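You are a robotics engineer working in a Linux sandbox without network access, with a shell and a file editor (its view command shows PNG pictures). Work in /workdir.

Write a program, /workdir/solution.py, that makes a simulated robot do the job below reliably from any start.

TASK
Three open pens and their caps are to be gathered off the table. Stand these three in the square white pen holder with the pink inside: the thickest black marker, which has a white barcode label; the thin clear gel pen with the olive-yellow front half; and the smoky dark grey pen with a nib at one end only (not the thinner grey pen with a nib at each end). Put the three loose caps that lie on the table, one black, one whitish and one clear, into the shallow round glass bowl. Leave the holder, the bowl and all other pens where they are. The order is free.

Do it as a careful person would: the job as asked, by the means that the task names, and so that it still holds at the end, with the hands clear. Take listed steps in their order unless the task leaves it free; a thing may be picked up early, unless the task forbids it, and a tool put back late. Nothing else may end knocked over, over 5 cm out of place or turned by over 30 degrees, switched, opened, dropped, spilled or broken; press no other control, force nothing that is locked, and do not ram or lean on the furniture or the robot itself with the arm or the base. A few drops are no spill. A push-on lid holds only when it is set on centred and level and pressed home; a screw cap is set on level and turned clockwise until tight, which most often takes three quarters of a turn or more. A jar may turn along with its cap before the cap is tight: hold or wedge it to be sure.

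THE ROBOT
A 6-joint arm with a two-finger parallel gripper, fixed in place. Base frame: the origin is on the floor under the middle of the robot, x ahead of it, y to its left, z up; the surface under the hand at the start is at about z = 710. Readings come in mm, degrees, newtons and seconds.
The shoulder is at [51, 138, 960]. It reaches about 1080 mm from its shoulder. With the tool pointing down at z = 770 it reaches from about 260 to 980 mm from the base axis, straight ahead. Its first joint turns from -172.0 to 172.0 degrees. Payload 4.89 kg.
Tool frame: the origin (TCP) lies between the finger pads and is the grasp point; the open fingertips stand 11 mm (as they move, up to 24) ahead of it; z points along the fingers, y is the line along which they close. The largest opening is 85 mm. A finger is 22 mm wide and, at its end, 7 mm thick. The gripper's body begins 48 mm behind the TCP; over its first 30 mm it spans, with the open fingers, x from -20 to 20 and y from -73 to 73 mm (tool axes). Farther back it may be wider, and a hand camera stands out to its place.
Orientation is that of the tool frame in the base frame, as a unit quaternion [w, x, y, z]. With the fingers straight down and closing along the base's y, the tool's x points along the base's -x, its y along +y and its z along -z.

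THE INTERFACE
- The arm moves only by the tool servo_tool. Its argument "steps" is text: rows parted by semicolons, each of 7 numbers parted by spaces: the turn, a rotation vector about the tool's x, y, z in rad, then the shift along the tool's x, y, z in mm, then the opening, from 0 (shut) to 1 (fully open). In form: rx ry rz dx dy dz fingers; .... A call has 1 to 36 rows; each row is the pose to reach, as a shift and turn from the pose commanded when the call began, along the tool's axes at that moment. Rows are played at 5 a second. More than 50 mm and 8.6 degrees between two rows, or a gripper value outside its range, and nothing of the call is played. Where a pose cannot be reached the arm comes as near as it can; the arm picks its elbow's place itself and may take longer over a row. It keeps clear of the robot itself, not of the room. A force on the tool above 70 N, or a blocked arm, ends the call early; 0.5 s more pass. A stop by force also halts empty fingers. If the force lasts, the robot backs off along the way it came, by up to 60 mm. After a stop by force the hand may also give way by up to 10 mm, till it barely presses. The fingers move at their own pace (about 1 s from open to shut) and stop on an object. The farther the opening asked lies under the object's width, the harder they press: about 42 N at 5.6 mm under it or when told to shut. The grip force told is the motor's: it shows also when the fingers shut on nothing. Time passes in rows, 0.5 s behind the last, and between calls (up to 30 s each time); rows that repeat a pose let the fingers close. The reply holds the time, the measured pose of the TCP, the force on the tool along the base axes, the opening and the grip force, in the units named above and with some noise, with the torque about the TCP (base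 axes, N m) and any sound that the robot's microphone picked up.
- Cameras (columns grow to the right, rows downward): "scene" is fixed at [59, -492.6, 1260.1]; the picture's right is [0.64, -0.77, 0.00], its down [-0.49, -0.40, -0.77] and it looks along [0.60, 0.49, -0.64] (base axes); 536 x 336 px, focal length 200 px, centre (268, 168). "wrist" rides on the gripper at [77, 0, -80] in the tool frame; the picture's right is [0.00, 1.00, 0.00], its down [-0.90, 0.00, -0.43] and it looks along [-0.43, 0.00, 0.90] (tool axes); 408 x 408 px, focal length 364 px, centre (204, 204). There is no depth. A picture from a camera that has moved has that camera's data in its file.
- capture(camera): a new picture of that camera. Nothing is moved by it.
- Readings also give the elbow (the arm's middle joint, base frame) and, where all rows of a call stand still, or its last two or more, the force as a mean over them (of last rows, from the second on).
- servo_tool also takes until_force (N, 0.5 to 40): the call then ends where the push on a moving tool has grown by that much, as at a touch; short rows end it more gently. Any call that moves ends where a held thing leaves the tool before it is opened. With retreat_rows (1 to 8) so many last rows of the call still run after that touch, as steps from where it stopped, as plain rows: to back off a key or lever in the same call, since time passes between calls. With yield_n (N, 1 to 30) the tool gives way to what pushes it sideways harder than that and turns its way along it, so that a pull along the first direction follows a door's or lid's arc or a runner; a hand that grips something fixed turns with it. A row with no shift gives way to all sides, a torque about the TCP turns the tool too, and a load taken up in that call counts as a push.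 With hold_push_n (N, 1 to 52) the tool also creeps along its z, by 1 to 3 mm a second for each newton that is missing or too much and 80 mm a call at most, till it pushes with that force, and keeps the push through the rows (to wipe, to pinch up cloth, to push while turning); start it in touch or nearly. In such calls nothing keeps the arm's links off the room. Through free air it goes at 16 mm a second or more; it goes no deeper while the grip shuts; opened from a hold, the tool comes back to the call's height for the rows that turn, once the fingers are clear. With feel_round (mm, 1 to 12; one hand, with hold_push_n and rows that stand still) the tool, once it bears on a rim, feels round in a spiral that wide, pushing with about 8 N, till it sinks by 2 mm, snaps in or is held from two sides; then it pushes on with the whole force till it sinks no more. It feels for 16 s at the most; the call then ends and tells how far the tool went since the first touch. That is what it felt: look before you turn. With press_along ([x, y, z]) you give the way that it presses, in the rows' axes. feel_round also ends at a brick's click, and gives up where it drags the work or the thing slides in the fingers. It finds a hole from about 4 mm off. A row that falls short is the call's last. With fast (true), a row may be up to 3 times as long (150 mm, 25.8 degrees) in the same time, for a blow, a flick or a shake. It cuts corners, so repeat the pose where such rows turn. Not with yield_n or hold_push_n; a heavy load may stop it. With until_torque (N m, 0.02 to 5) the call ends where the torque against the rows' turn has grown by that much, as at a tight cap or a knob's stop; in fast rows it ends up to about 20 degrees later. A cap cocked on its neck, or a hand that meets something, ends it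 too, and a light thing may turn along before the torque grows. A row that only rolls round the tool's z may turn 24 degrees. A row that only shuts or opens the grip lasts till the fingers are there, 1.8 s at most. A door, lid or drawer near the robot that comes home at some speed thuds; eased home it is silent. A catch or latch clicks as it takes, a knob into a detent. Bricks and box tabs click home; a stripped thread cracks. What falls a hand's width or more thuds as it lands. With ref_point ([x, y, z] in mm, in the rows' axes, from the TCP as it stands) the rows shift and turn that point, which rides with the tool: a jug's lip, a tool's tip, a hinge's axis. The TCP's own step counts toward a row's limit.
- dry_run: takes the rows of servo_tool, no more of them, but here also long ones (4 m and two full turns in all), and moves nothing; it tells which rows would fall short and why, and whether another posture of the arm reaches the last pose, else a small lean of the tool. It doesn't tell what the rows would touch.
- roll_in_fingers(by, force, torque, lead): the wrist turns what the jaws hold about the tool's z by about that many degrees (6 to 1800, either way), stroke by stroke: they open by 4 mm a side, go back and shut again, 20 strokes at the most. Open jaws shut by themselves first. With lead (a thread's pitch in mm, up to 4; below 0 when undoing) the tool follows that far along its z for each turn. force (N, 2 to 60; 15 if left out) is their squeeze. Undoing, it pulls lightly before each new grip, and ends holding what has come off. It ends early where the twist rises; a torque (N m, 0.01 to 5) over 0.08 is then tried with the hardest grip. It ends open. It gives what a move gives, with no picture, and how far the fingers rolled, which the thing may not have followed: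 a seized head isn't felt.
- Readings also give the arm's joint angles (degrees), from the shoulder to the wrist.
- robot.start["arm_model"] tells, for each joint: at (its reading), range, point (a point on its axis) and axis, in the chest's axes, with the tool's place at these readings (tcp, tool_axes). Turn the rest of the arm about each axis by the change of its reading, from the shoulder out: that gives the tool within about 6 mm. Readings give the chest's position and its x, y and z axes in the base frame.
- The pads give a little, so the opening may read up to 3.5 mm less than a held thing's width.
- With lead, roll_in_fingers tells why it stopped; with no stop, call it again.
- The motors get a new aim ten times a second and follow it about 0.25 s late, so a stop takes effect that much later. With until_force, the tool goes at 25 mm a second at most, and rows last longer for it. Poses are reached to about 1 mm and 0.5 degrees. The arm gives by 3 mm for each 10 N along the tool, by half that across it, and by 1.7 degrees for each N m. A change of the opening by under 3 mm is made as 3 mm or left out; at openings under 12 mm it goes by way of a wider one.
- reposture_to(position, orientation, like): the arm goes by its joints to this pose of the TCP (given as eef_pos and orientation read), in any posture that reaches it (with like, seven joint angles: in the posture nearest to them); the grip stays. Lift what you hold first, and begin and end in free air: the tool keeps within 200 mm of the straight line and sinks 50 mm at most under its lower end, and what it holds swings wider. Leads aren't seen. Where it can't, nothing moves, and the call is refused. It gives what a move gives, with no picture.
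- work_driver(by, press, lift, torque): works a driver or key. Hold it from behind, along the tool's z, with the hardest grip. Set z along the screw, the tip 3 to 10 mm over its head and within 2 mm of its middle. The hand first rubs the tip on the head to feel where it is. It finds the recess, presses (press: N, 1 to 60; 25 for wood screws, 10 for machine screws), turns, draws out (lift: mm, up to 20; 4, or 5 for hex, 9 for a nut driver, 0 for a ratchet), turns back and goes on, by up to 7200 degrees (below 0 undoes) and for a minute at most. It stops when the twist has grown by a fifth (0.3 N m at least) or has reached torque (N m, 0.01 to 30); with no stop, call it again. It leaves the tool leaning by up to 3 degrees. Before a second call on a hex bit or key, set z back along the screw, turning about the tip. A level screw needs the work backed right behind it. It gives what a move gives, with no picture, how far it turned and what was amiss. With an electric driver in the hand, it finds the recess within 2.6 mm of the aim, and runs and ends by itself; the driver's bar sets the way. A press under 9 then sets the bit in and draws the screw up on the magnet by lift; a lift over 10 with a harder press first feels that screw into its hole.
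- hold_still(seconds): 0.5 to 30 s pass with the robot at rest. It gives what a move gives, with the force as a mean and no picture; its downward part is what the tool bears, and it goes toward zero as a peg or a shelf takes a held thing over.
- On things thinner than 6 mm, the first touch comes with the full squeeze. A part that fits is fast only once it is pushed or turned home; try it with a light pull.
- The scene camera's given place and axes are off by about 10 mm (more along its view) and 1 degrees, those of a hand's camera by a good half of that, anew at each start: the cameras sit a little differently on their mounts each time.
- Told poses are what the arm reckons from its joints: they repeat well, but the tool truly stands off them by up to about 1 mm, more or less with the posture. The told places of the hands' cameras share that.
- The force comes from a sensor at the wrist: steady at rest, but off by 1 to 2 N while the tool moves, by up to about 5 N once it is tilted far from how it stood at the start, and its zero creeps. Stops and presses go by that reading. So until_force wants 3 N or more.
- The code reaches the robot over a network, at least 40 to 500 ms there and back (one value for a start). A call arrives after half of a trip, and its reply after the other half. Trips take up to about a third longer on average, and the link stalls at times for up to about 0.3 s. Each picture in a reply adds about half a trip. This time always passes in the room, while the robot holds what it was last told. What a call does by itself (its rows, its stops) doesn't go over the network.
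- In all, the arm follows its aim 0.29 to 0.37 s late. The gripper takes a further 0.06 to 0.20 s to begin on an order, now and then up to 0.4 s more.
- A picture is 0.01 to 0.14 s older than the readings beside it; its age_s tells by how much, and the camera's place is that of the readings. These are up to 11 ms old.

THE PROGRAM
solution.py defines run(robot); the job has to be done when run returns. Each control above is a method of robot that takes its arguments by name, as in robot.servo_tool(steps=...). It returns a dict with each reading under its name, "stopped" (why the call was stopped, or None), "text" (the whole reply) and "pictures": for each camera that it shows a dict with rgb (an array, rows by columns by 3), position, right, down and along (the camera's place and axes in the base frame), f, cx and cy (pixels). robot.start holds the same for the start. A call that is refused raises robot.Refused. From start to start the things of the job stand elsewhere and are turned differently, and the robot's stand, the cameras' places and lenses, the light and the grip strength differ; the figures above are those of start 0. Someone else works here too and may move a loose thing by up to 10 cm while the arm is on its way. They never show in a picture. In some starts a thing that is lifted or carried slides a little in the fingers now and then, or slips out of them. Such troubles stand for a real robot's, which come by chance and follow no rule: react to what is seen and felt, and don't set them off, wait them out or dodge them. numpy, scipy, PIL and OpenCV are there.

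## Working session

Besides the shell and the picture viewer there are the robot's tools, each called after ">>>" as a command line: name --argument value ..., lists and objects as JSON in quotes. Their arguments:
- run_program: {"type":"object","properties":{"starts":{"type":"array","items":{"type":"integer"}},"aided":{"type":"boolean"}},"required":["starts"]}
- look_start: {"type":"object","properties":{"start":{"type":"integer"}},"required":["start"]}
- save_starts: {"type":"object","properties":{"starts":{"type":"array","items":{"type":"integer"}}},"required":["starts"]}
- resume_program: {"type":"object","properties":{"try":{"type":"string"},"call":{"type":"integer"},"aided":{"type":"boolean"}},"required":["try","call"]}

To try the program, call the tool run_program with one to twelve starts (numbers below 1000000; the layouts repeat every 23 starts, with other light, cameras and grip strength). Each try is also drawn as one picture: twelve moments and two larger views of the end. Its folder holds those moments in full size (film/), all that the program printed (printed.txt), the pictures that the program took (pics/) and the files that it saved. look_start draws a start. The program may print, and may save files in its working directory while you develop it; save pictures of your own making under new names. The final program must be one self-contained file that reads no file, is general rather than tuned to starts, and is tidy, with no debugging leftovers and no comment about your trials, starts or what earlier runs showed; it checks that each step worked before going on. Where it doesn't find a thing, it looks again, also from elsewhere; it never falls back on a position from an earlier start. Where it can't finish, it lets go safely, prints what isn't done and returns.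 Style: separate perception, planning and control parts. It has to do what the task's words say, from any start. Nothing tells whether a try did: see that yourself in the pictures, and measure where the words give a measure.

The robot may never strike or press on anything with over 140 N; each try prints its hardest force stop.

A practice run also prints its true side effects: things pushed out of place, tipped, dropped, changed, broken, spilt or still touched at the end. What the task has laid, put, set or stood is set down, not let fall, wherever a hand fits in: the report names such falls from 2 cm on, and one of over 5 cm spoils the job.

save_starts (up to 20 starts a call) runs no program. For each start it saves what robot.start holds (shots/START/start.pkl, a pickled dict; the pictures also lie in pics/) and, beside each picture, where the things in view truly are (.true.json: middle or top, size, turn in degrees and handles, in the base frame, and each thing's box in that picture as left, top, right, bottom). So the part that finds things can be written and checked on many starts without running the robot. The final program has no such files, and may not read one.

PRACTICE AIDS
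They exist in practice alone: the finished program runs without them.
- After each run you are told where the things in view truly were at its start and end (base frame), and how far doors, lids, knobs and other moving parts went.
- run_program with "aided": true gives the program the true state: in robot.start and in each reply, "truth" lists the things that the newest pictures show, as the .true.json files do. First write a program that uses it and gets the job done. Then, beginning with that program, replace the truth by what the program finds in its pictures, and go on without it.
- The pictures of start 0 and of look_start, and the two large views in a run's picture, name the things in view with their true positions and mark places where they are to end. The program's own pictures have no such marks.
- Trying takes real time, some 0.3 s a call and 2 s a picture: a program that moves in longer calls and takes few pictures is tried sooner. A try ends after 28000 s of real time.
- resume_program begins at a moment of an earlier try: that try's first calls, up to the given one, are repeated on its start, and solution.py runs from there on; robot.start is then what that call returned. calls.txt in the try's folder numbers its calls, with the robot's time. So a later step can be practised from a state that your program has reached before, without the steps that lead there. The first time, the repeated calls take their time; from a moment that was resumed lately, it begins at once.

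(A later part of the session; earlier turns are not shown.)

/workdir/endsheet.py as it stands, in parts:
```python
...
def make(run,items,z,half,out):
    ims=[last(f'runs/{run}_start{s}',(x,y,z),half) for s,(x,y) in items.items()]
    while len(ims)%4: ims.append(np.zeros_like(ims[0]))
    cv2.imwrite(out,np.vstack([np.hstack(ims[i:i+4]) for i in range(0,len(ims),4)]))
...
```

```bash
cd /workdir && export OMP_NUM_THREADS=1 && cat endsheet.py && python3 -c "
from endsheet import make
H={500:(867,-39),501:(877,-11),502:(901,-45),503:(833,-105),504:(913,0),505:(805,-184),506:(857,-121),507:(915,-58),508:(856,8),509:(938,-65),510:(961,-84),511:(898,-36)}
B={500:(344,-557),501:(360,-542),502:(331,-590),503:(370,-442),504:(452,-362),505:(330,-561),506:(262,-325),507:(305,-476),508:(393,-595),509:(462,-636),510:(354,-586),511:(412,-412)}
make('037',H,810,65,'v/h.png'); make('037',B,725,70,'v/b.png')
"
```

```text
import sys,glob,json,numpy as np,cv2
def crop(png,js,pt,half):
    c=json.load(open(js)); A=np.array([c['right'],c['down'],c['along']]); l=A@(np.array(pt)-c['position'])
    if l[2]<50 or l[2]>330: return None
    u,v=c['f']*l[:2]/l[2]+(c['cx'],c['cy'])
    if not(40<u<368 and 40<v<368): return None
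    im=cv2.imread(png); h=int(half*c['f']/l[2])
    M=np.float32([[160/h,0,160-u*160/h],[0,160/h,160-v*160/h]])
    im=cv2.warpAffine(im,M,(320,320),flags=cv2.INTER_CUBIC)
    return np.uint8(np.clip(im*(215/np.percentile(im,97)),0,255))
def last(d,pt,half):
    for js in sorted(glob.glob(d+'/pics/*_wrist.json'))[::-1]:
        im=crop(js[:-5]+'.png',js,pt,half)
        if im is not None:
            cv2.putText(im,d.split('start')[1]+' #'+js.split('/')[-1][:3],(4,16),0,.55,(0,255,255),2); return im
    return np.zeros((320,320,3),np.uint8)
def make(run,items,z,half,out):
    ims=[last(f'runs/{run}_start{s}',(x,y,z),half) for s,(x,y) in items.items()]
    while len(ims)%4: ims.append(np.zeros_like(ims[0]))
    cv2.imwrite(out,np.vstack([np.hstack(ims[i:i+4]) for i in range(0,len(ims),4)]))
if __name__=='__main__':
    H={300:(915,-58),301:(856,8),302:(938,-65),303:(964,-76),304:(898,-36),305:(931,-61),306:(885,-100),307:(755,-68),308:(776,-158),309:(801,-155),310:(1008,-75),311:(794,-91)}
    B={300:(305,-476),301:(393,-595),302:(462,-636),303:(354,-586),304:(412,-412),305:(275,-411),306:(286,-606),307:(366,-668),308:(308,-410),309:(420,-604),310:(395,-695),311:(327,-299)}
    make('023',H,810,65,'v/holders.png'); make('023',B,725,70,'v/bowls.png')
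```

View /workdir/v/h.png

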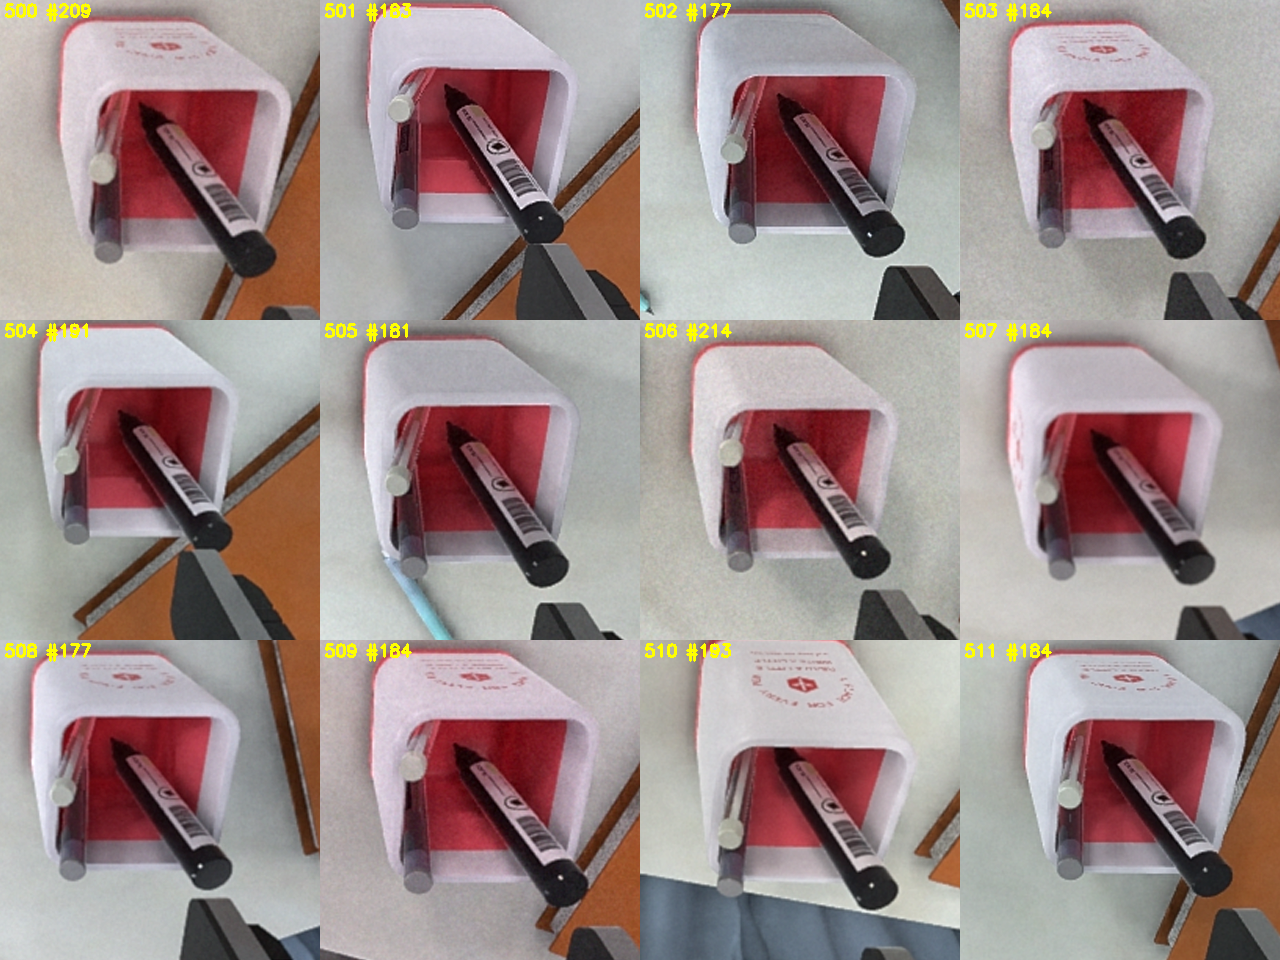

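View /workdir/v/b.png

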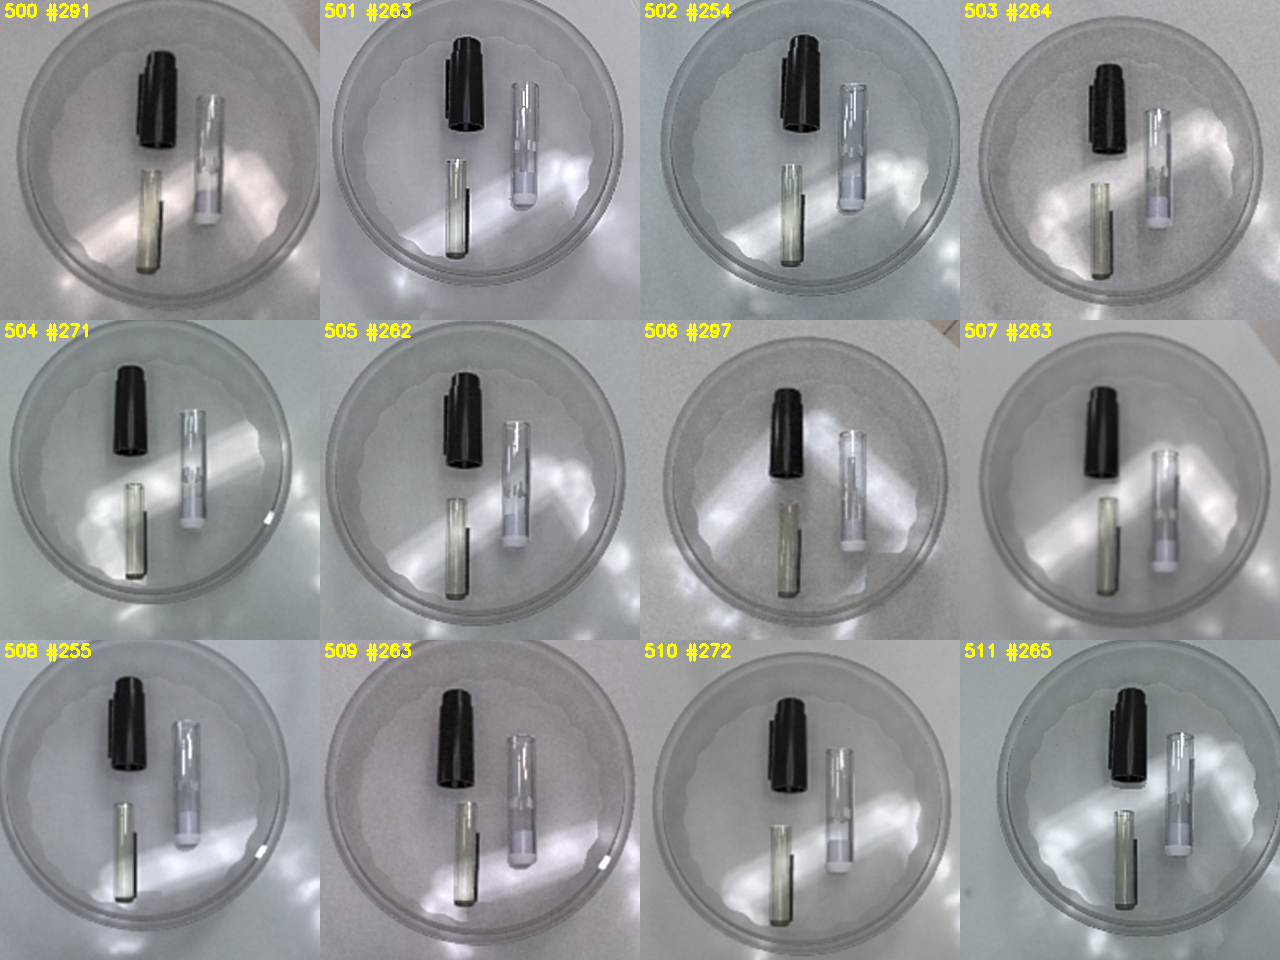

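>>> run_program --starts '[512,513,514,515,516,517,518,519,520,521,522]' --aided false

```text
start 512: the program ran to its end; ended at 557 s after 246 calls; force stops 0; side effects: none; picture: runs/038_start512/film.png
truly, at the start (base frame, mm): thick black marker middle [582.0, -97.0, 718.0], turned -97.0 degrees; pen holder middle [931.0, -61.0, 761.0], turned 137.0 degrees; frosted glass bowl middle [275.0, -411.0, 730.0], turned -90.0 degrees; grey rollerball pen middle [584.0, -35.0, 715.0], turned -92.0 degrees; olive gel pen middle [583.0, -71.0, 714.0], turned -94.0 degrees; long double marker cap middle [552.0, -117.0, 716.0], turned 81.0 degrees; broad pen nib middle [526.0, -134.0, 714.0], turned to 0.0 degrees (shut 0.0, open 2.0); peach gel pen middle [596.0, -135.0, 715.0], turned -99.0 degrees; grey twin-tip pen middle [587.0, -144.0, 714.0], turned -100.0 degrees; black double marker middle [617.0, -128.0, 715.0], turned -99.0 degrees; black brush pen middle [623.0, -116.0, 715.0], turned -98.0 degrees; black sign pen middle [607.0, -161.0, 715.0], turned -99.0 degrees; frosted gel pen middle [550.0, -219.0, 714.0], turned -97.0 degrees; white gel pen middle [536.0, -244.0, 714.0], turned -90.0 degrees; white gel pen cap middle [590.0, -244.0, 714.0], turned -90.0 degrees; grey twin marker middle [574.0, -274.0, 721.0], turned -88.0 degrees
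truly, at the end (base frame, mm): thick black marker middle [957.0, -63.0, 775.0], turned 48.0 degrees; pen holder middle [931.0, -61.0, 761.0], turned 137.0 degrees; thick marker cap middle [263.0, -436.0, 725.0], turned -39.0 degrees; frosted glass bowl middle [275.0, -411.0, 730.0], turned -90.0 degrees; grey rollerball pen middle [931.0, -89.0, 772.0], turned 39.0 degrees; rollerball cap middle [262.0, -399.0, 723.0], turned 141.0 degrees; olive gel pen cap middle [300.0, -394.0, 722.0], turned 142.0 degrees; short black twin marker cap middle [508.0, -318.0, 714.0], turned 90.0 degrees; short fine liner cap middle [506.0, -299.0, 714.0], turned 90.0 degrees; blue gel pen middle [540.0, -286.0, 719.0], turned -89.0 degrees; black gel pen middle [548.0, -308.0, 714.0], turned -90.0 degrees; red gel pen middle [543.0, -280.0, 714.0], turned -88.0 degrees; white gel pen middle [536.0, -244.0, 714.0], turned -90.0 degrees; black twin marker middle [572.0, -318.0, 714.0], turned -90.0 degrees; black fine liner middle [571.0, -299.0, 714.0], turned -90.0 degrees; black charcoal pencil middle [558.0, -259.0, 714.0], turned -88.0 degrees
truly, parts that move: broad pen nib turns from 0 (shut) to 2 (open) degrees: 0 at the start, 0 to 0 on the way, 0 at the end; album cover turns from 0 (shut) to 178 (open) degrees: -0 at the start, -0 to -0 on the way, -0 at the end; pen button slides from 0 (shut) to 5 (open) mm: -0 at the start, -0 to -0 on the way, -0 at the end
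olive gel pen: it slipped out of the fingers
All three pens stand in the holder and all three caps lie in the bowl.

start 513: the program ran to its end; ended at 524 s after 216 calls; force stops 0; side effects: none; picture: runs/038_start513/film.png
truly, at the start (base frame, mm): thick black marker middle [582.0, -97.0, 718.0], turned -97.0 degrees; pen holder middle [885.0, -100.0, 761.0], turned 40.0 degrees; thick marker cap middle [592.0, -387.0, 717.0], turned -125.0 degrees; frosted glass bowl middle [286.0, -606.0, 730.0], turned -180.0 degrees; grey rollerball pen middle [584.0, -35.0, 715.0], turned -92.0 degrees; rollerball cap middle [554.0, -392.0, 715.0], turned 12.0 degrees; olive gel pen middle [583.0, -71.0, 714.0], turned -94.0 degrees; olive gel pen cap middle [700.0, -436.0, 714.0], turned 81.0 degrees
truly, at the end (base frame, mm): thick black marker middle [909.0, -101.0, 775.0], turned 43.0 degrees; pen holder middle [885.0, -100.0, 761.0], turned 40.0 degrees; thick marker cap middle [281.0, -634.0, 725.0], turned -29.0 degrees; frosted glass bowl middle [286.0, -606.0, 730.0], turned -180.0 degrees; rollerball cap middle [271.0, -598.0, 723.0], turned 151.0 degrees; olive gel pen cap middle [303.0, -587.0, 722.0], turned 152.0 degrees; black gel pen middle [548.0, -308.0, 714.0], turned -90.0 degrees; blue gel pen middle [540.0, -286.0, 719.0], turned -89.0 degrees; black twin marker middle [572.0, -318.0, 714.0], turned -90.0 degrees; black fine liner middle [571.0, -299.0, 714.0], turned -90.0 degrees; dark sketching pencil middle [569.0, -291.0, 714.0], turned -90.0 degrees; grey twin marker middle [574.0, -274.0, 721.0], turned -88.0 degrees; white gel pen middle [536.0, -244.0, 714.0], turned -90.0 degrees; black charcoal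 pencil middle [558.0, -259.0, 714.0], turned -88.0 degrees; long black twin marker cap middle [612.0, -319.0, 714.0], turned -90.0 degrees; frosted gel pen middle [550.0, -219.0, 714.0], turned -97.0 degrees
truly, parts that move: broad pen nib turns from 0 (shut) to 2 (open) degrees: 0 at the start, 0 to 0 on the way, 0 at the end; album cover turns from 0 (shut) to 178 (open) degrees: -0 at the start, -0 to -0 on the way, -0 at the end; pen button slides from 0 (shut) to 5 (open) mm: -0 at the start, -0 to -0 on the way, -0 at the end
All three pens stand in the holder and all three caps lie in the bowl.

start 514: the program ran to its end; ended at 493 s after 223 calls; force stops 0; side effects: none; picture: runs/038_start514/film.png
truly, at the start (base frame, mm): thick black marker middle [582.0, -97.0, 718.0], turned -97.0 degrees; pen holder middle [755.0, -68.0, 761.0], turned 165.0 degrees; thick marker cap middle [592.0, -388.0, 717.0], turned -125.0 degrees; frosted glass bowl middle [366.0, -668.0, 730.0], turned -116.0 degrees; grey rollerball pen middle [584.0, -35.0, 715.0], turned -92.0 degrees; rollerball cap middle [554.0, -392.0, 715.0], turned 12.0 degrees; olive gel pen middle [583.0, -71.0, 714.0], turned -94.0 degrees; olive gel pen cap middle [700.0, -436.0, 714.0], turned 81.0 degrees; frosted gel pen middle [550.0, -220.0, 714.0], turned -97.0 degrees; grey twin marker middle [574.0, -274.0, 721.0], turned -88.0 degrees; short grey twin marker cap middle [510.0, -277.0, 721.0], turned 92.0 degrees; white gel pen middle [536.0, -244.0, 714.0], turned -90.0 degrees; blue gel pen middle [540.0, -286.0, 719.0], turned -89.0 degrees; black charcoal pencil middle [558.0, -259.0, 714.0], turned -88.0 degrees; white gel pen cap middle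 [590.0, -244.0, 714.0], turned -90.0 degrees; red twin marker middle [572.0, -268.0, 715.0], turned -88.0 degrees
truly, at the end (base frame, mm): thick black marker middle [776.0, -57.0, 775.0], turned 79.0 degrees; pen holder middle [755.0, -68.0, 761.0], turned 165.0 degrees; thick marker cap middle [366.0, -695.0, 725.0], turned -21.0 degrees; frosted glass bowl middle [366.0, -668.0, 730.0], turned -116.0 degrees; grey rollerball pen middle [768.0, -93.0, 772.0], turned 67.0 degrees; rollerball cap middle [350.0, -661.0, 723.0], turned 160.0 degrees; olive gel pen middle [730.0, -81.0, 780.0], turned 76.0 degrees; olive gel pen cap middle [383.0, -647.0, 722.0], turned 153.0 degrees; black gel pen middle [548.0, -308.0, 714.0], turned -90.0 degrees; black twin marker middle [572.0, -319.0, 714.0], turned -90.0 degrees; scribble pad middle [525.0, -885.0, 715.0], turned -94.0 degrees; blue gel pen middle [540.0, -286.0, 719.0], turned -89.0 degrees; grey twin marker middle [574.0, -274.0, 721.0], turned -88.0 degrees; red twin marker middle [572.0, -268.0, 715.0], turned -88.0 degrees; black charcoal pencil middle [558.0, -259.0, 714.0], turned -88.0 degrees; white gel pen middle [536.0, -244.0, 714.0], turned -90.0 degrees
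truly, parts that move: broad pen nib turns from 0 (shut) to 2 (open) degrees: 0 at the start, 0 to 0 on the way, 0 at the end; album cover turns from 0 (shut) to 178 (open) degrees: -0 at the start, -0 to -0 on the way, -0 at the end; pen button slides from 0 (shut) to 5 (open) mm: -0 at the start, -0 to -0 on the way, -0 at the end
All three pens stand in the holder and all three caps lie in the bowl.

start 515: the program ran to its end; ended at 526 s after 231 calls; force stops 0; side effects: none; picture: runs/038_start515/film.png
truly, at the start (base frame, mm): thick black marker middle [632.0, -47.0, 718.0], turned -97.0 degrees; pen holder middle [776.0, -158.0, 761.0], turned 174.0 degrees; thick marker cap middle [642.0, -338.0, 717.0], turned -125.0 degrees; frosted glass bowl middle [308.0, -410.0, 730.0], turned -13.0 degrees; grey rollerball pen middle [634.0, 15.0, 715.0], turned -92.0 degrees; rollerball cap middle [604.0, -342.0, 715.0], turned 12.0 degrees; olive gel pen middle [633.0, -21.0, 714.0], turned -94.0 degrees; olive gel pen cap middle [750.0, -386.0, 714.0], turned 81.0 degrees
truly, at the end (base frame, mm): thick black marker middle [794.0, -145.0, 774.0], turned 90.0 degrees; pen holder middle [776.0, -158.0, 761.0], turned 174.0 degrees; thick marker cap middle [296.0, -435.0, 725.0], turned -39.0 degrees; frosted glass bowl middle [308.0, -410.0, 730.0], turned -13.0 degrees; grey rollerball pen middle [793.0, -178.0, 772.0], turned 83.0 degrees; rollerball cap middle [294.0, -399.0, 723.0], turned 142.0 degrees; olive gel pen middle [759.0, -176.0, 780.0], turned 84.0 degrees; olive gel pen cap middle [330.0, -398.0, 722.0], turned 140.0 degrees; blue gel pen middle [590.0, -236.0, 719.0], turned -89.0 degrees; black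 gel pen middle [598.0, -258.0, 714.0], turned -90.0 degrees; white gel pen middle [586.0, -194.0, 714.0], turned -90.0 degrees; black twin marker middle [622.0, -269.0, 714.0], turned -90.0 degrees; black fine liner middle [621.0, -249.0, 714.0], turned -90.0 degrees; dark sketching pencil middle [619.0, -241.0, 714.0], turned -90.0 degrees; grey twin marker middle [624.0, -224.0, 721.0], turned -88.0 degrees; black charcoal pencil middle [608.0, -209.0, 714.0], turned -88.0 degrees
truly, parts that move: broad pen nib turns from 0 (shut) to 2 (open) degrees: 0 at the start, 0 to 0 on the way, 0 at the end; album cover turns from 0 (shut) to 178 (open) degrees: -0 at the start, -0 to -0 on the way, -0 at the end
All three pens stand in the holder and all three caps lie in the bowl.

start 516: the program ran to its end; ended at 490 s after 221 calls; force stops 0; side effects: none; picture: runs/038_start516/film.png
truly, at the start (base frame, mm): thick black marker middle [632.0, -97.0, 718.0], turned -97.0 degrees; pen holder middle [801.0, -155.0, 761.0], turned 153.0 degrees; thick marker cap middle [642.0, -388.0, 717.0], turned -125.0 degrees; frosted glass bowl middle [420.0, -604.0, 730.0], turned 9.0 degrees; grey rollerball pen middle [634.0, -35.0, 715.0], turned -92.0 degrees; rollerball cap middle [604.0, -392.0, 715.0], turned 12.0 degrees; olive gel pen middle [633.0, -71.0, 714.0], turned -94.0 degrees; olive gel pen cap middle [750.0, -436.0, 714.0], turned 81.0 degrees; short grey twin marker cap middle [560.0, -277.0, 721.0], turned 92.0 degrees; short black twin marker cap middle [558.0, -319.0, 714.0], turned 90.0 degrees; short fine liner cap middle [556.0, -299.0, 714.0], turned 90.0 degrees; blue gel pen middle [590.0, -286.0, 719.0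], turned -89.0 degrees; short red twin marker cap middle [558.0, -270.0, 714.0], turned 92.0 degrees; black gel pen middle [598.0, -308.0, 714.0], turned -90.0 degrees; red gel pen middle [592.0, -280.0, 714.0], turned -88.0 degrees; grey twin marker middle [624.0, -274.0, 721.0], turned -88.0 degrees
truly, at the end (base frame, mm): thick black marker middle [824.0, -148.0, 774.0], turned 75.0 degrees; pen holder middle [801.0, -155.0, 761.0], turned 153.0 degrees; thick marker cap middle [415.0, -632.0, 725.0], turned -21.0 degrees; frosted glass bowl middle [420.0, -604.0, 730.0], turned 9.0 degrees; grey rollerball pen middle [811.0, -183.0, 772.0], turned 30.0 degrees; rollerball cap middle [404.0, -598.0, 723.0], turned 159.0 degrees; olive gel pen cap middle [439.0, -581.0, 722.0], turned 160.0 degrees; black gel pen middle [598.0, -308.0, 714.0], turned -90.0 degrees; black twin marker middle [622.0, -319.0, 714.0], turned -90.0 degrees; blue gel pen middle [590.0, -286.0, 719.0], turned -89.0 degrees; grey twin marker middle [624.0, -274.0, 721.0], turned -88.0 degrees; red twin marker middle [622.0, -268.0, 715.0], turned -88.0 degrees; black charcoal pencil middle [608.0, -259.0, 714.0], turned -88.0 degrees; white gel pen middle [586.0, -244.0, 714.0], turned -90.0 degrees; frosted gel pen middle [600.0, -220.0, 714.0], turned -97.0 degrees; scribble pad middle [575.0, -885.0, 715.0], turned -94.0 degrees
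truly, parts that move: broad pen nib turns from 0 (shut) to 2 (open) degrees: 0 at the start, 0 to 0 on the way, 0 at the end; album cover turns from 0 (shut) to 178 (open) degrees: -0 at the start, -0 to -0 on the way, -0 at the end
All three pens stand in the holder and all three caps lie in the bowl.

start 517: the program ran to its end; ended at 574 s after 237 calls; force stops 0; side effects: none; picture: runs/038_start517/film.png
truly, at the start (base frame, mm): thick black marker middle [632.0, -97.0, 718.0], turned -97.0 degrees; pen holder middle [1008.0, -75.0, 761.0], turned 16.0 degrees; thick marker cap middle [642.0, -388.0, 717.0], turned -125.0 degrees; frosted glass bowl middle [395.0, -695.0, 730.0], turned 19.0 degrees; grey rollerball pen middle [634.0, -35.0, 715.0], turned -92.0 degrees; rollerball cap middle [604.0, -392.0, 715.0], turned 12.0 degrees; olive gel pen middle [633.0, -71.0, 714.0], turned -94.0 degrees; olive gel pen cap middle [750.0, -436.0, 714.0], turned 81.0 degrees; short grey twin marker cap middle [560.0, -277.0, 721.0], turned 92.0 degrees; short black twin marker cap middle [558.0, -319.0, 714.0], turned 90.0 degrees; short fine liner cap middle [556.0, -299.0, 714.0], turned 90.0 degrees; short red twin marker cap middle [558.0, -270.0, 714.0], turned 92.0 degrees; blue gel pen middle [590.0, -286.0, 719.0], turned -89.0 degrees; red gel pen middle [592.0, -280.0, 714.0], turned -88.0 degrees; black gel pen middle [598.0, -308.0, 714.0], turned -90.0 degrees; white gel pen middle [586.0, -244.0, 714.0], turned -90.0 degrees
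truly, at the end (base frame, mm): thick marker cap middle [394.0, -724.0, 725.0], turned -21.0 degrees; frosted glass bowl middle [395.0, -695.0, 730.0], turned 19.0 degrees; rollerball cap middle [379.0, -690.0, 723.0], turned 160.0 degrees; olive gel pen cap middle [414.0, -679.0, 722.0], turned 154.0 degrees; scribble pad middle [575.0, -885.0, 715.0], turned -94.0 degrees; black gel pen middle [598.0, -308.0, 714.0], turned -90.0 degrees; black twin marker middle [622.0, -319.0, 714.0], turned -90.0 degrees; blue gel pen middle [590.0, -286.0, 719.0], turned -89.0 degrees; black fine liner middle [621.0, -299.0, 714.0], turned -90.0 degrees; phone stand middle [752.0, -824.0, 747.0], turned -114.0 degrees; dark sketching pencil middle [619.0, -291.0, 714.0], turned -90.0 degrees
truly, parts that move: broad pen nib turns from 0 (shut) to 2 (open) degrees: 0 at the start, 0 to 0 on the way, 0 at the end; album cover turns from 0 (shut) to 178 (open) degrees: -0 at the start, -0 to -0 on the way, -0 at the end
All three pens stand in the holder and all three caps lie in the bowl.

start 518: the program ran to its end; ended at 584 s after 272 calls; force stops 0; side effects: none; picture: runs/038_start518/film.png
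truly, at the start (base frame, mm): thick black marker middle [632.0, -97.0, 718.0], turned -97.0 degrees; pen holder middle [794.0, -91.0, 761.0], turned 75.0 degrees; thick marker cap middle [642.0, -387.0, 717.0], turned -125.0 degrees; frosted glass bowl middle [327.0, -299.0, 730.0], turned -166.0 degrees; grey rollerball pen middle [634.0, -35.0, 715.0], turned -92.0 degrees; olive gel pen middle [633.0, -71.0, 714.0], turned -94.0 degrees; long double marker cap middle [602.0, -117.0, 716.0], turned 81.0 degrees; broad pen nib middle [576.0, -134.0, 714.0], turned to 0.0 degrees (shut 0.0, open 2.0); black brush pen middle [673.0, -116.0, 715.0], turned -98.0 degrees; peach gel pen middle [646.0, -135.0, 715.0], turned -99.0 degrees; black double marker middle [667.0, -128.0, 715.0], turned -99.0 degrees; grey twin-tip pen middle [637.0, -144.0, 714.0], turned -100.0 degrees; black sign pen middle [657.0, -161.0, 715.0], turned -99.0 degrees; frosted gel pen middle [600.0, -219.0, 714.0], turned -97.0 degrees
truly, at the end (base frame, mm): thick black marker middle [814.0, -80.0, 774.0], turned 84.0 degrees; pen holder middle [794.0, -91.0, 761.0], turned 75.0 degrees; thick marker cap middle [314.0, -323.0, 725.0], turned -51.0 degrees; frosted glass bowl middle [327.0, -299.0, 730.0], turned -166.0 degrees; grey rollerball pen middle [809.0, -114.0, 772.0], turned 46.0 degrees; rollerball cap middle [315.0, -285.0, 723.0], turned 130.0 degrees; olive gel pen middle [774.0, -107.0, 780.0], turned -167.0 degrees; olive gel pen cap middle [351.0, -288.0, 722.0], turned 130.0 degrees; short grey twin marker cap middle [560.0, -276.0, 721.0], turned 92.0 degrees; short red twin marker cap middle [558.0, -270.0, 714.0], turned 92.0 degrees; white gel pen middle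 [586.0, -244.0, 714.0], turned -90.0 degrees; blue gel pen middle [590.0, -286.0, 719.0], turned -89.0 degrees; red gel pen middle [593.0, -280.0, 714.0], turned -88.0 degrees; frosted gel pen middle [600.0, -219.0, 714.0], turned -97.0 degrees; black gel pen middle [598.0, -308.0, 714.0], turned -90.0 degrees; black charcoal pencil middle [608.0, -259.0, 714.0], turned -88.0 degrees
truly, parts that move: broad pen nib turns from 0 (shut) to 2 (open) degrees: 0 at the start, 0 to 0 on the way, 0 at the end; album cover turns from 0 (shut) to 178 (open) degrees: -0 at the start, -0 to -0 on the way, -0 at the end; pen button slides from 0 (shut) to 5 (open) mm: -0 at the start, -0 to -0 on the way, -0 at the end
black marker: it slipped out of the fingers
olive gel pen: the fingers did not get it
All three pens stand in the holder and all three caps lie in the bowl.

start 519: the program ran to its end; ended at 634 s after 248 calls; force stops 0; side effects: none; picture: runs/038_start519/film.png
truly, at the start (base frame, mm): thick black marker middle [632.0, -97.0, 718.0], turned -97.0 degrees; pen holder middle [862.0, -88.0, 761.0], turned -153.0 degrees; thick marker cap middle [642.0, -387.0, 717.0], turned -125.0 degrees; frosted glass bowl middle [278.0, -523.0, 730.0], turned -84.0 degrees; grey rollerball pen middle [634.0, -35.0, 715.0], turned -92.0 degrees; rollerball cap middle [604.0, -392.0, 715.0], turned 12.0 degrees; olive gel pen cap middle [750.0, -436.0, 714.0], turned 81.0 degrees
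truly, at the end (base frame, mm): pen holder middle [862.0, -88.0, 761.0], turned -153.0 degrees; thick marker cap middle [266.0, -548.0, 725.0], turned -38.0 degrees; frosted glass bowl middle [278.0, -523.0, 730.0], turned -84.0 degrees; rollerball cap middle [264.0, -513.0, 723.0], turned 143.0 degrees; olive gel pen cap middle [299.0, -509.0, 722.0], turned 139.0 degrees; black charcoal pencil middle [608.0, -259.0, 714.0], turned -88.0 degrees
truly, parts that move: broad pen nib turns from 0 (shut) to 2 (open) degrees: 0 at the start, 0 to 0 on the way, 0 at the end; album cover turns from 0 (shut) to 178 (open) degrees: -0 at the start, -0 to -0 on the way, -0 at the end; third album page turns from 0 (shut) to 152 (open) degrees: -0 at the start, -0 to -0 on the way, -0 at the end; pen button slides from 0 (shut) to 5 (open) mm: -0 at the start, -0 to -0 on the way, -0 at the end
smoky grey pen: it slipped out of the fingers
All three pens stand in the holder and all three caps lie in the bowl.

start 520: the program ran to its end; ended at 529 s after 236 calls; force stops 0; side effects: none; picture: runs/038_start520/film.png
truly, at the start (base frame, mm): thick black marker middle [582.0, -97.0, 718.0], turned -97.0 degrees; pen holder middle [733.0, -206.0, 761.0], turned 89.0 degrees; thick marker cap middle [592.0, -387.0, 717.0], turned -125.0 degrees; frosted glass bowl middle [251.0, -296.0, 730.0], turned 35.0 degrees; grey rollerball pen middle [584.0, -35.0, 715.0], turned -92.0 degrees; rollerball cap middle [554.0, -392.0, 715.0], turned 12.0 degrees; olive gel pen middle [583.0, -71.0, 714.0], turned -94.0 degrees; olive gel pen cap middle [700.0, -436.0, 714.0], turned 81.0 degrees; black double marker middle [617.0, -128.0, 715.0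], turned -99.0 degrees; peach gel pen middle [596.0, -135.0, 715.0], turned -99.0 degrees; black brush pen middle [623.0, -116.0, 715.0], turned -98.0 degrees; black sign pen middle [607.0, -161.0, 715.0], turned -99.0 degrees; grey twin-tip pen middle [587.0, -144.0, 714.0], turned -100.0 degrees; long double marker cap middle [552.0, -117.0, 716.0], turned 81.0 degrees; broad pen nib middle [526.0, -134.0, 714.0], turned to 0.0 degrees (shut 0.0, open 2.0); frosted gel pen middle [550.0, -219.0, 714.0], turned -97.0 degrees
truly, at the end (base frame, mm): thick black marker middle [749.0, -188.0, 775.0], turned 91.0 degrees; pen holder middle [733.0, -206.0, 761.0], turned 89.0 degrees; thick marker cap middle [236.0, -320.0, 725.0], turned -52.0 degrees; frosted glass bowl middle [251.0, -296.0, 730.0], turned 35.0 degrees; grey rollerball pen middle [752.0, -227.0, 772.0], turned 75.0 degrees; rollerball cap middle [239.0, -280.0, 723.0], turned 129.0 degrees; olive gel pen middle [718.0, -225.0, 780.0], turned 90.0 degrees; olive gel pen cap middle [276.0, -289.0, 722.0], turned 127.0 degrees; short grey twin marker cap middle [510.0, -276.0, 721.0], turned 92.0 degrees; short red twin marker cap middle [508.0, -270.0, 714.0], turned 92.0 degrees; short black twin marker cap middle [508.0, -318.0, 714.0], turned 90.0 degrees; white gel pen middle [536.0, -244.0, 714.0], turned -90.0 degrees; blue gel pen middle [540.0, -286.0, 719.0], turned -89.0 degrees; frosted gel pen middle [550.0, -219.0, 714.0], turned -97.0 degrees; black gel pen middle [548.0, -308.0, 714.0], turned -90.0 degrees; black charcoal pencil middle [558.0, -259.0, 714.0], turned -88.0 degrees
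truly, parts that move: broad pen nib turns from 0 (shut) to 2 (open) degrees: 0 at the start, 0 to 0 on the way, 0 at the end; album cover turns from 0 (shut) to 178 (open) degrees: -0 at the start, -0 to -0 on the way, -0 at the end
All three pens stand in the holder and all three caps lie in the bowl.

start 521: the program ran to its end; ended at 576 s after 233 calls; force stops 0; side effects: none; picture: runs/038_start521/film.png
truly, at the start (base frame, mm): thick black marker middle [682.0, -97.0, 718.0], turned -97.0 degrees; pen holder middle [923.0, -46.0, 761.0], turned -78.0 degrees; thick marker cap middle [692.0, -387.0, 717.0], turned -125.0 degrees; frosted glass bowl middle [329.0, -319.0, 730.0], turned 129.0 degrees; grey rollerball pen middle [684.0, -35.0, 715.0], turned -92.0 degrees; olive gel pen middle [683.0, -71.0, 714.0], turned -94.0 degrees; long double marker cap middle [652.0, -117.0, 716.0], turned 81.0 degrees; broad pen nib middle [626.0, -134.0, 714.0], turned to 0.0 degrees (shut 0.0, open 2.0); peach gel pen middle [696.0, -135.0, 715.0], turned -99.0 degrees; grey twin-tip pen middle [687.0, -144.0, 714.0], turned -100.0 degrees; black brush pen middle [723.0, -116.0, 715.0], turned -98.0 degrees; black double marker middle [717.0, -128.0, 715.0], turned -99.0 degrees; black sign pen middle [707.0, -161.0, 715.0], turned -99.0 degrees; frosted gel pen middle [650.0, -219.0, 714.0], turned -97.0 degrees; white gel pen middle [636.0, -244.0, 714.0], turned -90.0 degrees; white gel pen cap middle [690.0, -244.0, 714.0], turned -90.0 degrees
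truly, at the end (base frame, mm): thick black marker middle [936.0, -27.0, 774.0], turned 104.0 degrees; pen holder middle [923.0, -46.0, 761.0], turned -79.0 degrees; thick marker cap middle [316.0, -343.0, 725.0], turned -52.0 degrees; frosted glass bowl middle [329.0, -319.0, 730.0], turned 129.0 degrees; grey rollerball pen middle [948.0, -61.0, 772.0], turned 77.0 degrees; rollerball cap middle [318.0, -306.0, 723.0], turned 129.0 degrees; olive gel pen middle [912.0, -69.0, 781.0], turned 99.0 degrees; olive gel pen cap middle [353.0, -309.0, 722.0], turned 132.0 degrees; short grey twin marker cap middle [610.0, -276.0, 721.0], turned 92.0 degrees; short red twin marker cap middle [608.0, -270.0, 714.0], turned 92.0 degrees; blue gel pen middle [640.0, -286.0, 719.0], turned -89.0 degrees; white gel pen middle [636.0, -244.0, 714.0], turned -90.0 degrees; red gel pen middle [643.0, -280.0, 714.0], turned -88.0 degrees; black gel pen middle [648.0, -308.0, 714.0], turned -90.0 degrees; frosted gel pen middle [650.0, -219.0, 714.0], turned -97.0 degrees; black charcoal pencil middle [658.0, -259.0, 714.0], turned -88.0 degrees
truly, parts that move: broad pen nib turns from 0 (shut) to 2 (open) degrees: 0 at the start, 0 to 0 on the way, 0 at the end; album cover turns from 0 (shut) to 178 (open) degrees: -0 at the start, -0 to -0 on the way, -0 at the end; pen button slides from 0 (shut) to 5 (open) mm: -0 at the start, -0 to -0 on the way, -0 at the end
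All three pens stand in the holder and all three caps lie in the bowl.

start 522: the program ran to its end; ended at 538 s after 235 calls; force stops 0; side effects: none; picture: runs/038_start522/film.png
truly, at the start (base frame, mm): thick black marker middle [632.0, -97.0, 718.0], turned -97.0 degrees; pen holder middle [996.0, -110.0, 761.0], turned 52.0 degrees; thick marker cap middle [642.0, -388.0, 717.0], turned -125.0 degrees; frosted glass bowl middle [419.0, -634.0, 730.0], turned 56.0 degrees; grey rollerball pen middle [634.0, -35.0, 715.0], turned -92.0 degrees; rollerball cap middle [604.0, -392.0, 715.0], turned 12.0 degrees; olive gel pen middle [633.0, -71.0, 714.0], turned -94.0 degrees; broad pen nib middle [576.0, -134.0, 714.0], turned to 0.0 degrees (shut 0.0, open 2.0); long double marker cap middle [602.0, -117.0, 716.0], turned 81.0 degrees; grey twin-tip pen middle [637.0, -145.0, 714.0], turned -100.0 degrees; peach gel pen middle [646.0, -135.0, 715.0], turned -99.0 degrees; black double marker middle [667.0, -128.0, 715.0], turned -99.0 degrees; black sign pen middle [657.0, -162.0, 715.0], turned -99.0 degrees; black brush pen middle [673.0, -116.0, 715.0], turned -98.0 degrees; frosted gel pen middle [600.0, -220.0, 714.0], turned -97.0 degrees; white gel pen middle [586.0, -244.0, 714.0], turned -90.0 degrees
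truly, at the end (base frame, mm): thick black marker middle [1019.0, -108.0, 774.0], turned 43.0 degrees; pen holder middle [996.0, -110.0, 761.0], turned 52.0 degrees; thick marker cap middle [415.0, -661.0, 725.0], turned -20.0 degrees; frosted glass bowl middle [419.0, -634.0, 730.0], turned 56.0 degrees; rollerball cap middle [403.0, -628.0, 723.0], turned 160.0 degrees; olive gel pen cap middle [436.0, -615.0, 722.0], turned 159.0 degrees; black gel pen middle [598.0, -308.0, 714.0], turned -90.0 degrees; black twin marker middle [622.0, -319.0, 714.0], turned -90.0 degrees; blue gel pen middle [590.0, -286.0, 719.0], turned -89.0 degrees; grey twin marker middle [624.0, -274.0, 721.0], turned -88.0 degrees; red twin marker middle [622.0, -268.0, 715.0], turned -88.0 degrees; black charcoal pencil middle [608.0, -259.0, 714.0], turned -88.0 degrees; white gel pen middle [586.0, -244.0, 714.0], turned -90.0 degrees; scribble pad middle [575.0, -885.0, 715.0], turned -94.0 degrees; frosted gel pen middle [600.0, -220.0, 714.0], turned -97.0 degrees
truly, parts that move: broad pen nib turns from 0 (shut) to 2 (open) degrees: 0 at the start, 0 to 0 on the way, 0 at the end; album cover turns from 0 (shut) to 178 (open) degrees: -0 at the start, -0 to -0 on the way, -0 at the end; third album page turns from 0 (shut) to 152 (open) degrees: -0 at the start, -0 to -0 on the way, -0 at the end; pen button slides from 0 (shut) to 5 (open) mm: -0 at the start, -0 to -0 on the way, -0 at the end
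black marker: it slipped out of the fingers
All three pens stand in the holder and all three caps lie in the bowl.
```

```bash
cd /workdir && cat strip.py; sed -n 1,5p runs/037_start506/calls.txt | cut -c1-220; grep -n "" runs/037_start506/calls.txt | sed -n 125,185p | cut -c1-160
```

```text
import glob,cv2,numpy as np,sys
d,a,b=sys.argv[1],int(sys.argv[2]),int(sys.argv[3])
fs=[f for f in sorted(glob.glob(f'runs/{d}/pics/*_wrist.png')) if a<=int(f.split('/')[-1][:3])<=b]
ims=[]
for f in fs:
    im=cv2.imread(f); im=cv2.resize(np.uint8(np.clip(im*(215/np.percentile(im,97)),0,255)),(320,320),interpolation=cv2.INTER_AREA)
    cv2.putText(im,f.split('/')[-1][:3],(4,16),0,.6,(0,255,255),2); ims.append(im)
while len(ims)%4: ims.append(np.zeros_like(ims[0]))
cv2.imwrite(sys.argv[4] if len(sys.argv)>4 else 'v/a.png',np.vstack([np.hstack(ims[i:i+4]) for i in range(0,len(ims),4)]))
1 0.1 s capture
2 0.2 s dry_run
3 5.9 s servo_tool
4 6.0 s capture
5 6.2 s dry_run
125:125 273.7 s servo_tool
126:126 275.0 s servo_tool
127:127 275.1 s capture
128:128 275.5 s dry_run
129:129 277.4 s servo_tool
130:130 279.4 s servo_tool
131:131 279.5 s capture
132:132 281.4 s servo_tool
133:133 287.8 s servo_tool
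134:134 289.3 s servo_tool
135:135 290.9 s servo_tool
136:136 292.4 s servo_tool
137:137 296.7 s servo_tool
138:138 296.8 s dry_run
139:139 304.8 s servo_tool
140:140 306.7 s servo_tool
141:141 308.9 s servo_tool
142:142 309.0 s capture
143:143 309.3 s dry_run
144:144 311.5 s servo_tool
145:145 319.4 s servo_tool
146:146 320.8 s servo_tool
147:147 320.9 s capture
148:148 321.2 s dry_run
149:149 324.3 s servo_tool
150:150 325.9 s servo_tool
151:151 325.9 s capture
152:152 326.3 s dry_run
153:153 327.9 s servo_tool
154:154 331.6 s servo_tool
155:155 333.2 s servo_tool
156:156 335.1 s servo_tool
157:157 335.2 s capture
158:158 337.7 s servo_tool
159:159 344.0 s servo_tool
160:160 345.6 s servo_tool
161:161 347.1 s servo_tool
162:162 349.7 s servo_tool
163:163 349.8 s dry_run
164:164 351.9 s servo_tool
165:165 353.5 s servo_tool
166:166 361.4 s servo_tool
167:167 363.4 s servo_tool
168:168 365.5 s servo_tool
169:169 365.6 s capture
170:170 370.2 s servo_tool
171:171 376.0 s servo_tool
172:172 376.1 s capture
173:173 384.1 s servo_tool
174:174 386.0 s servo_tool
175:175 387.6 s servo_tool
176:176 390.7 s servo_tool
177:177 392.3 s servo_tool
178:178 396.4 s servo_tool
179:179 396.5 s capture
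180:180 397.5 s dry_run
181:181 399.7 s servo_tool
182:182 403.2 s servo_tool
183:183 404.8 s servo_tool
184:184 404.9 s capture
185:185 405.3 s dry_run
```

```bash
cd /workdir && export OMP_NUM_THREADS=1 && python3 -c "
from endsheet import make
H={512:(931,-61),513:(885,-100),514:(755,-68),515:(776,-158),516:(801,-155),517:(1008,-75),518:(794,-91),519:(862,-88),520:(733,-206),521:(923,-46),522:(996,-110)}
B={512:(275,-411),513:(286,-606),514:(366,-668),515:(308,-410),516:(420,-604),517:(395,-695),518:(327,-299),519:(278,-523),520:(251,-296),521:(329,-319),522:(419,-634)}
make('038',H,810,65,'v/h.png'); make('038',B,725,70,'v/b.png')
"; ls runs/037_start506/pics | grep wrist.png | tr '\n' ' '; echo; ls runs/038_start518/pics | grep wrist.png | tr '\n' ' '
```

```text
000_wrist.png 001_wrist.png 005_wrist.png 008_wrist.png 012_wrist.png 015_wrist.png 019_wrist.png 022_wrist.png 026_wrist.png 029_wrist.png 033_wrist.png 039_wrist.png 045_wrist.png 050_wrist.png 054_wrist.png 059_wrist.png 065_wrist.png 072_wrist.png 079_wrist.png 086_wrist.png 091_wrist.png 105_wrist.png 109_wrist.png 116_wrist.png 122_wrist.png 126_wrist.png 139_wrist.png 143_wrist.png 150_wrist.png 155_wrist.png 160_wrist.png 173_wrist.png 178_wrist.png 183_wrist.png 189_wrist.png 203_wrist.png 206_wrist.png 214_wrist.png 220_wrist.png 223_wrist.png 234_wrist.png 241_wrist.png 246_wrist.png 249_wrist.png 260_wrist.png 268_wrist.png 274_wrist.png 277_wrist.png 290_wrist.png 297_wrist.png 
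000_wrist.png 001_wrist.png 004_wrist.png 008_wrist.png 011_wrist.png 015_wrist.png 018_wrist.png 022_wrist.png 025_wrist.png 029_wrist.png 032_wrist.png 038_wrist.png 044_wrist.png 049_wrist.png 053_wrist.png 058_wrist.png 064_wrist.png 071_wrist.png 078_wrist.png 086_wrist.png 091_wrist.png 104_wrist.png 109_wrist.png 113_wrist.png 126_wrist.png 130_wrist.png 137_wrist.png 142_wrist.png 146_wrist.png 159_wrist.png 162_wrist.png 169_wrist.png 174_wrist.png 178_wrist.png 190_wrist.png 195_wrist.png 199_wrist.png 205_wrist.png 217_wrist.png 221_wrist.png 228_wrist.png 232_wrist.png 235_wrist.png 247_wrist.png 255_wrist.png 260_wrist.png 263_wrist.png 274_wrist.png 282_wrist.png 288_wrist.png 291_wrist.png 304_wrist.png 311_wrist.png 
```

View /workdir/v/h.png

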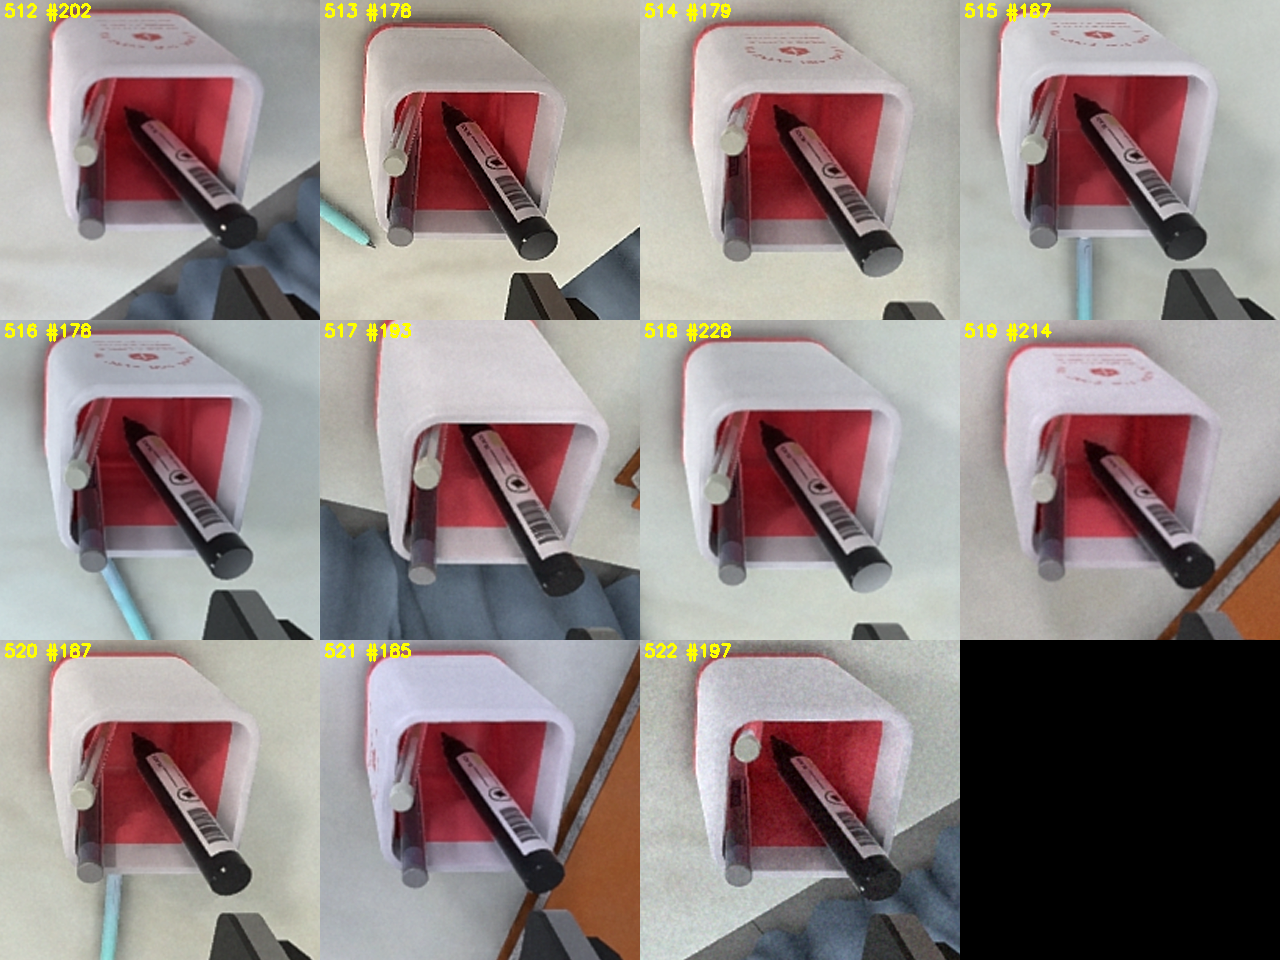

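View /workdir/v/b.png

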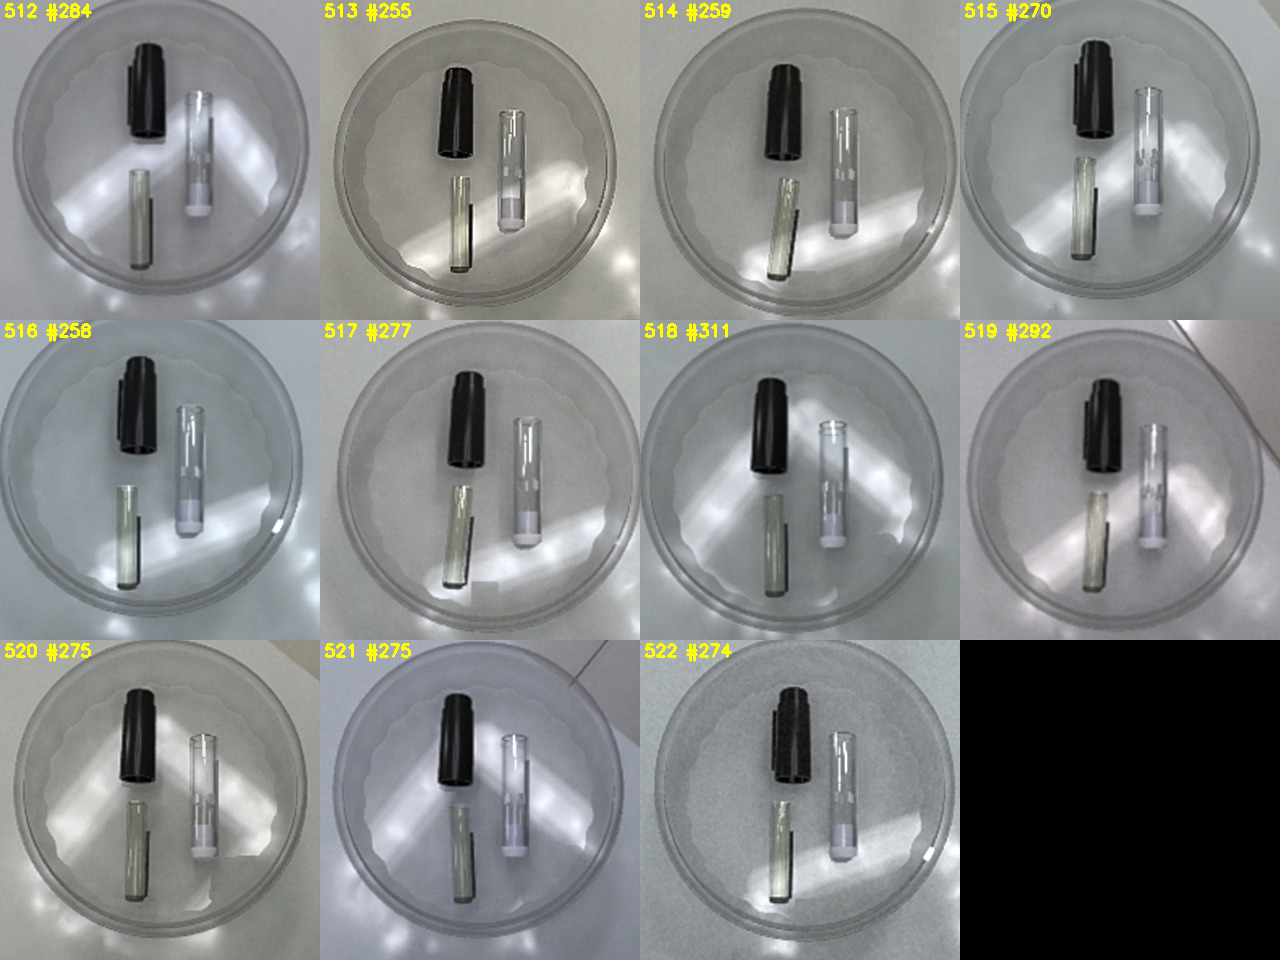

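```bash
cd /workdir && python3 - <<'E'
import cv2,numpy as np
def L(d,n):
    im=cv2.imread(f'runs/{d}/pics/{n:03d}_wrist.png'); im=np.uint8(np.clip(im*(215/np.percentile(im,97)),0,255)); cv2.putText(im,f'{d[-3:]} {n}',(4,16),0,.6,(0,255,255),2); return im
a=np.hstack([L('037_start506',n) for n in (155,160,178,189)])
b=np.hstack([L('038_start518',n) for n in (174,178,195,205)])
cv2.imwrite('v/a.png',np.vstack([a,b]))
E
```

```text
(no output)
```

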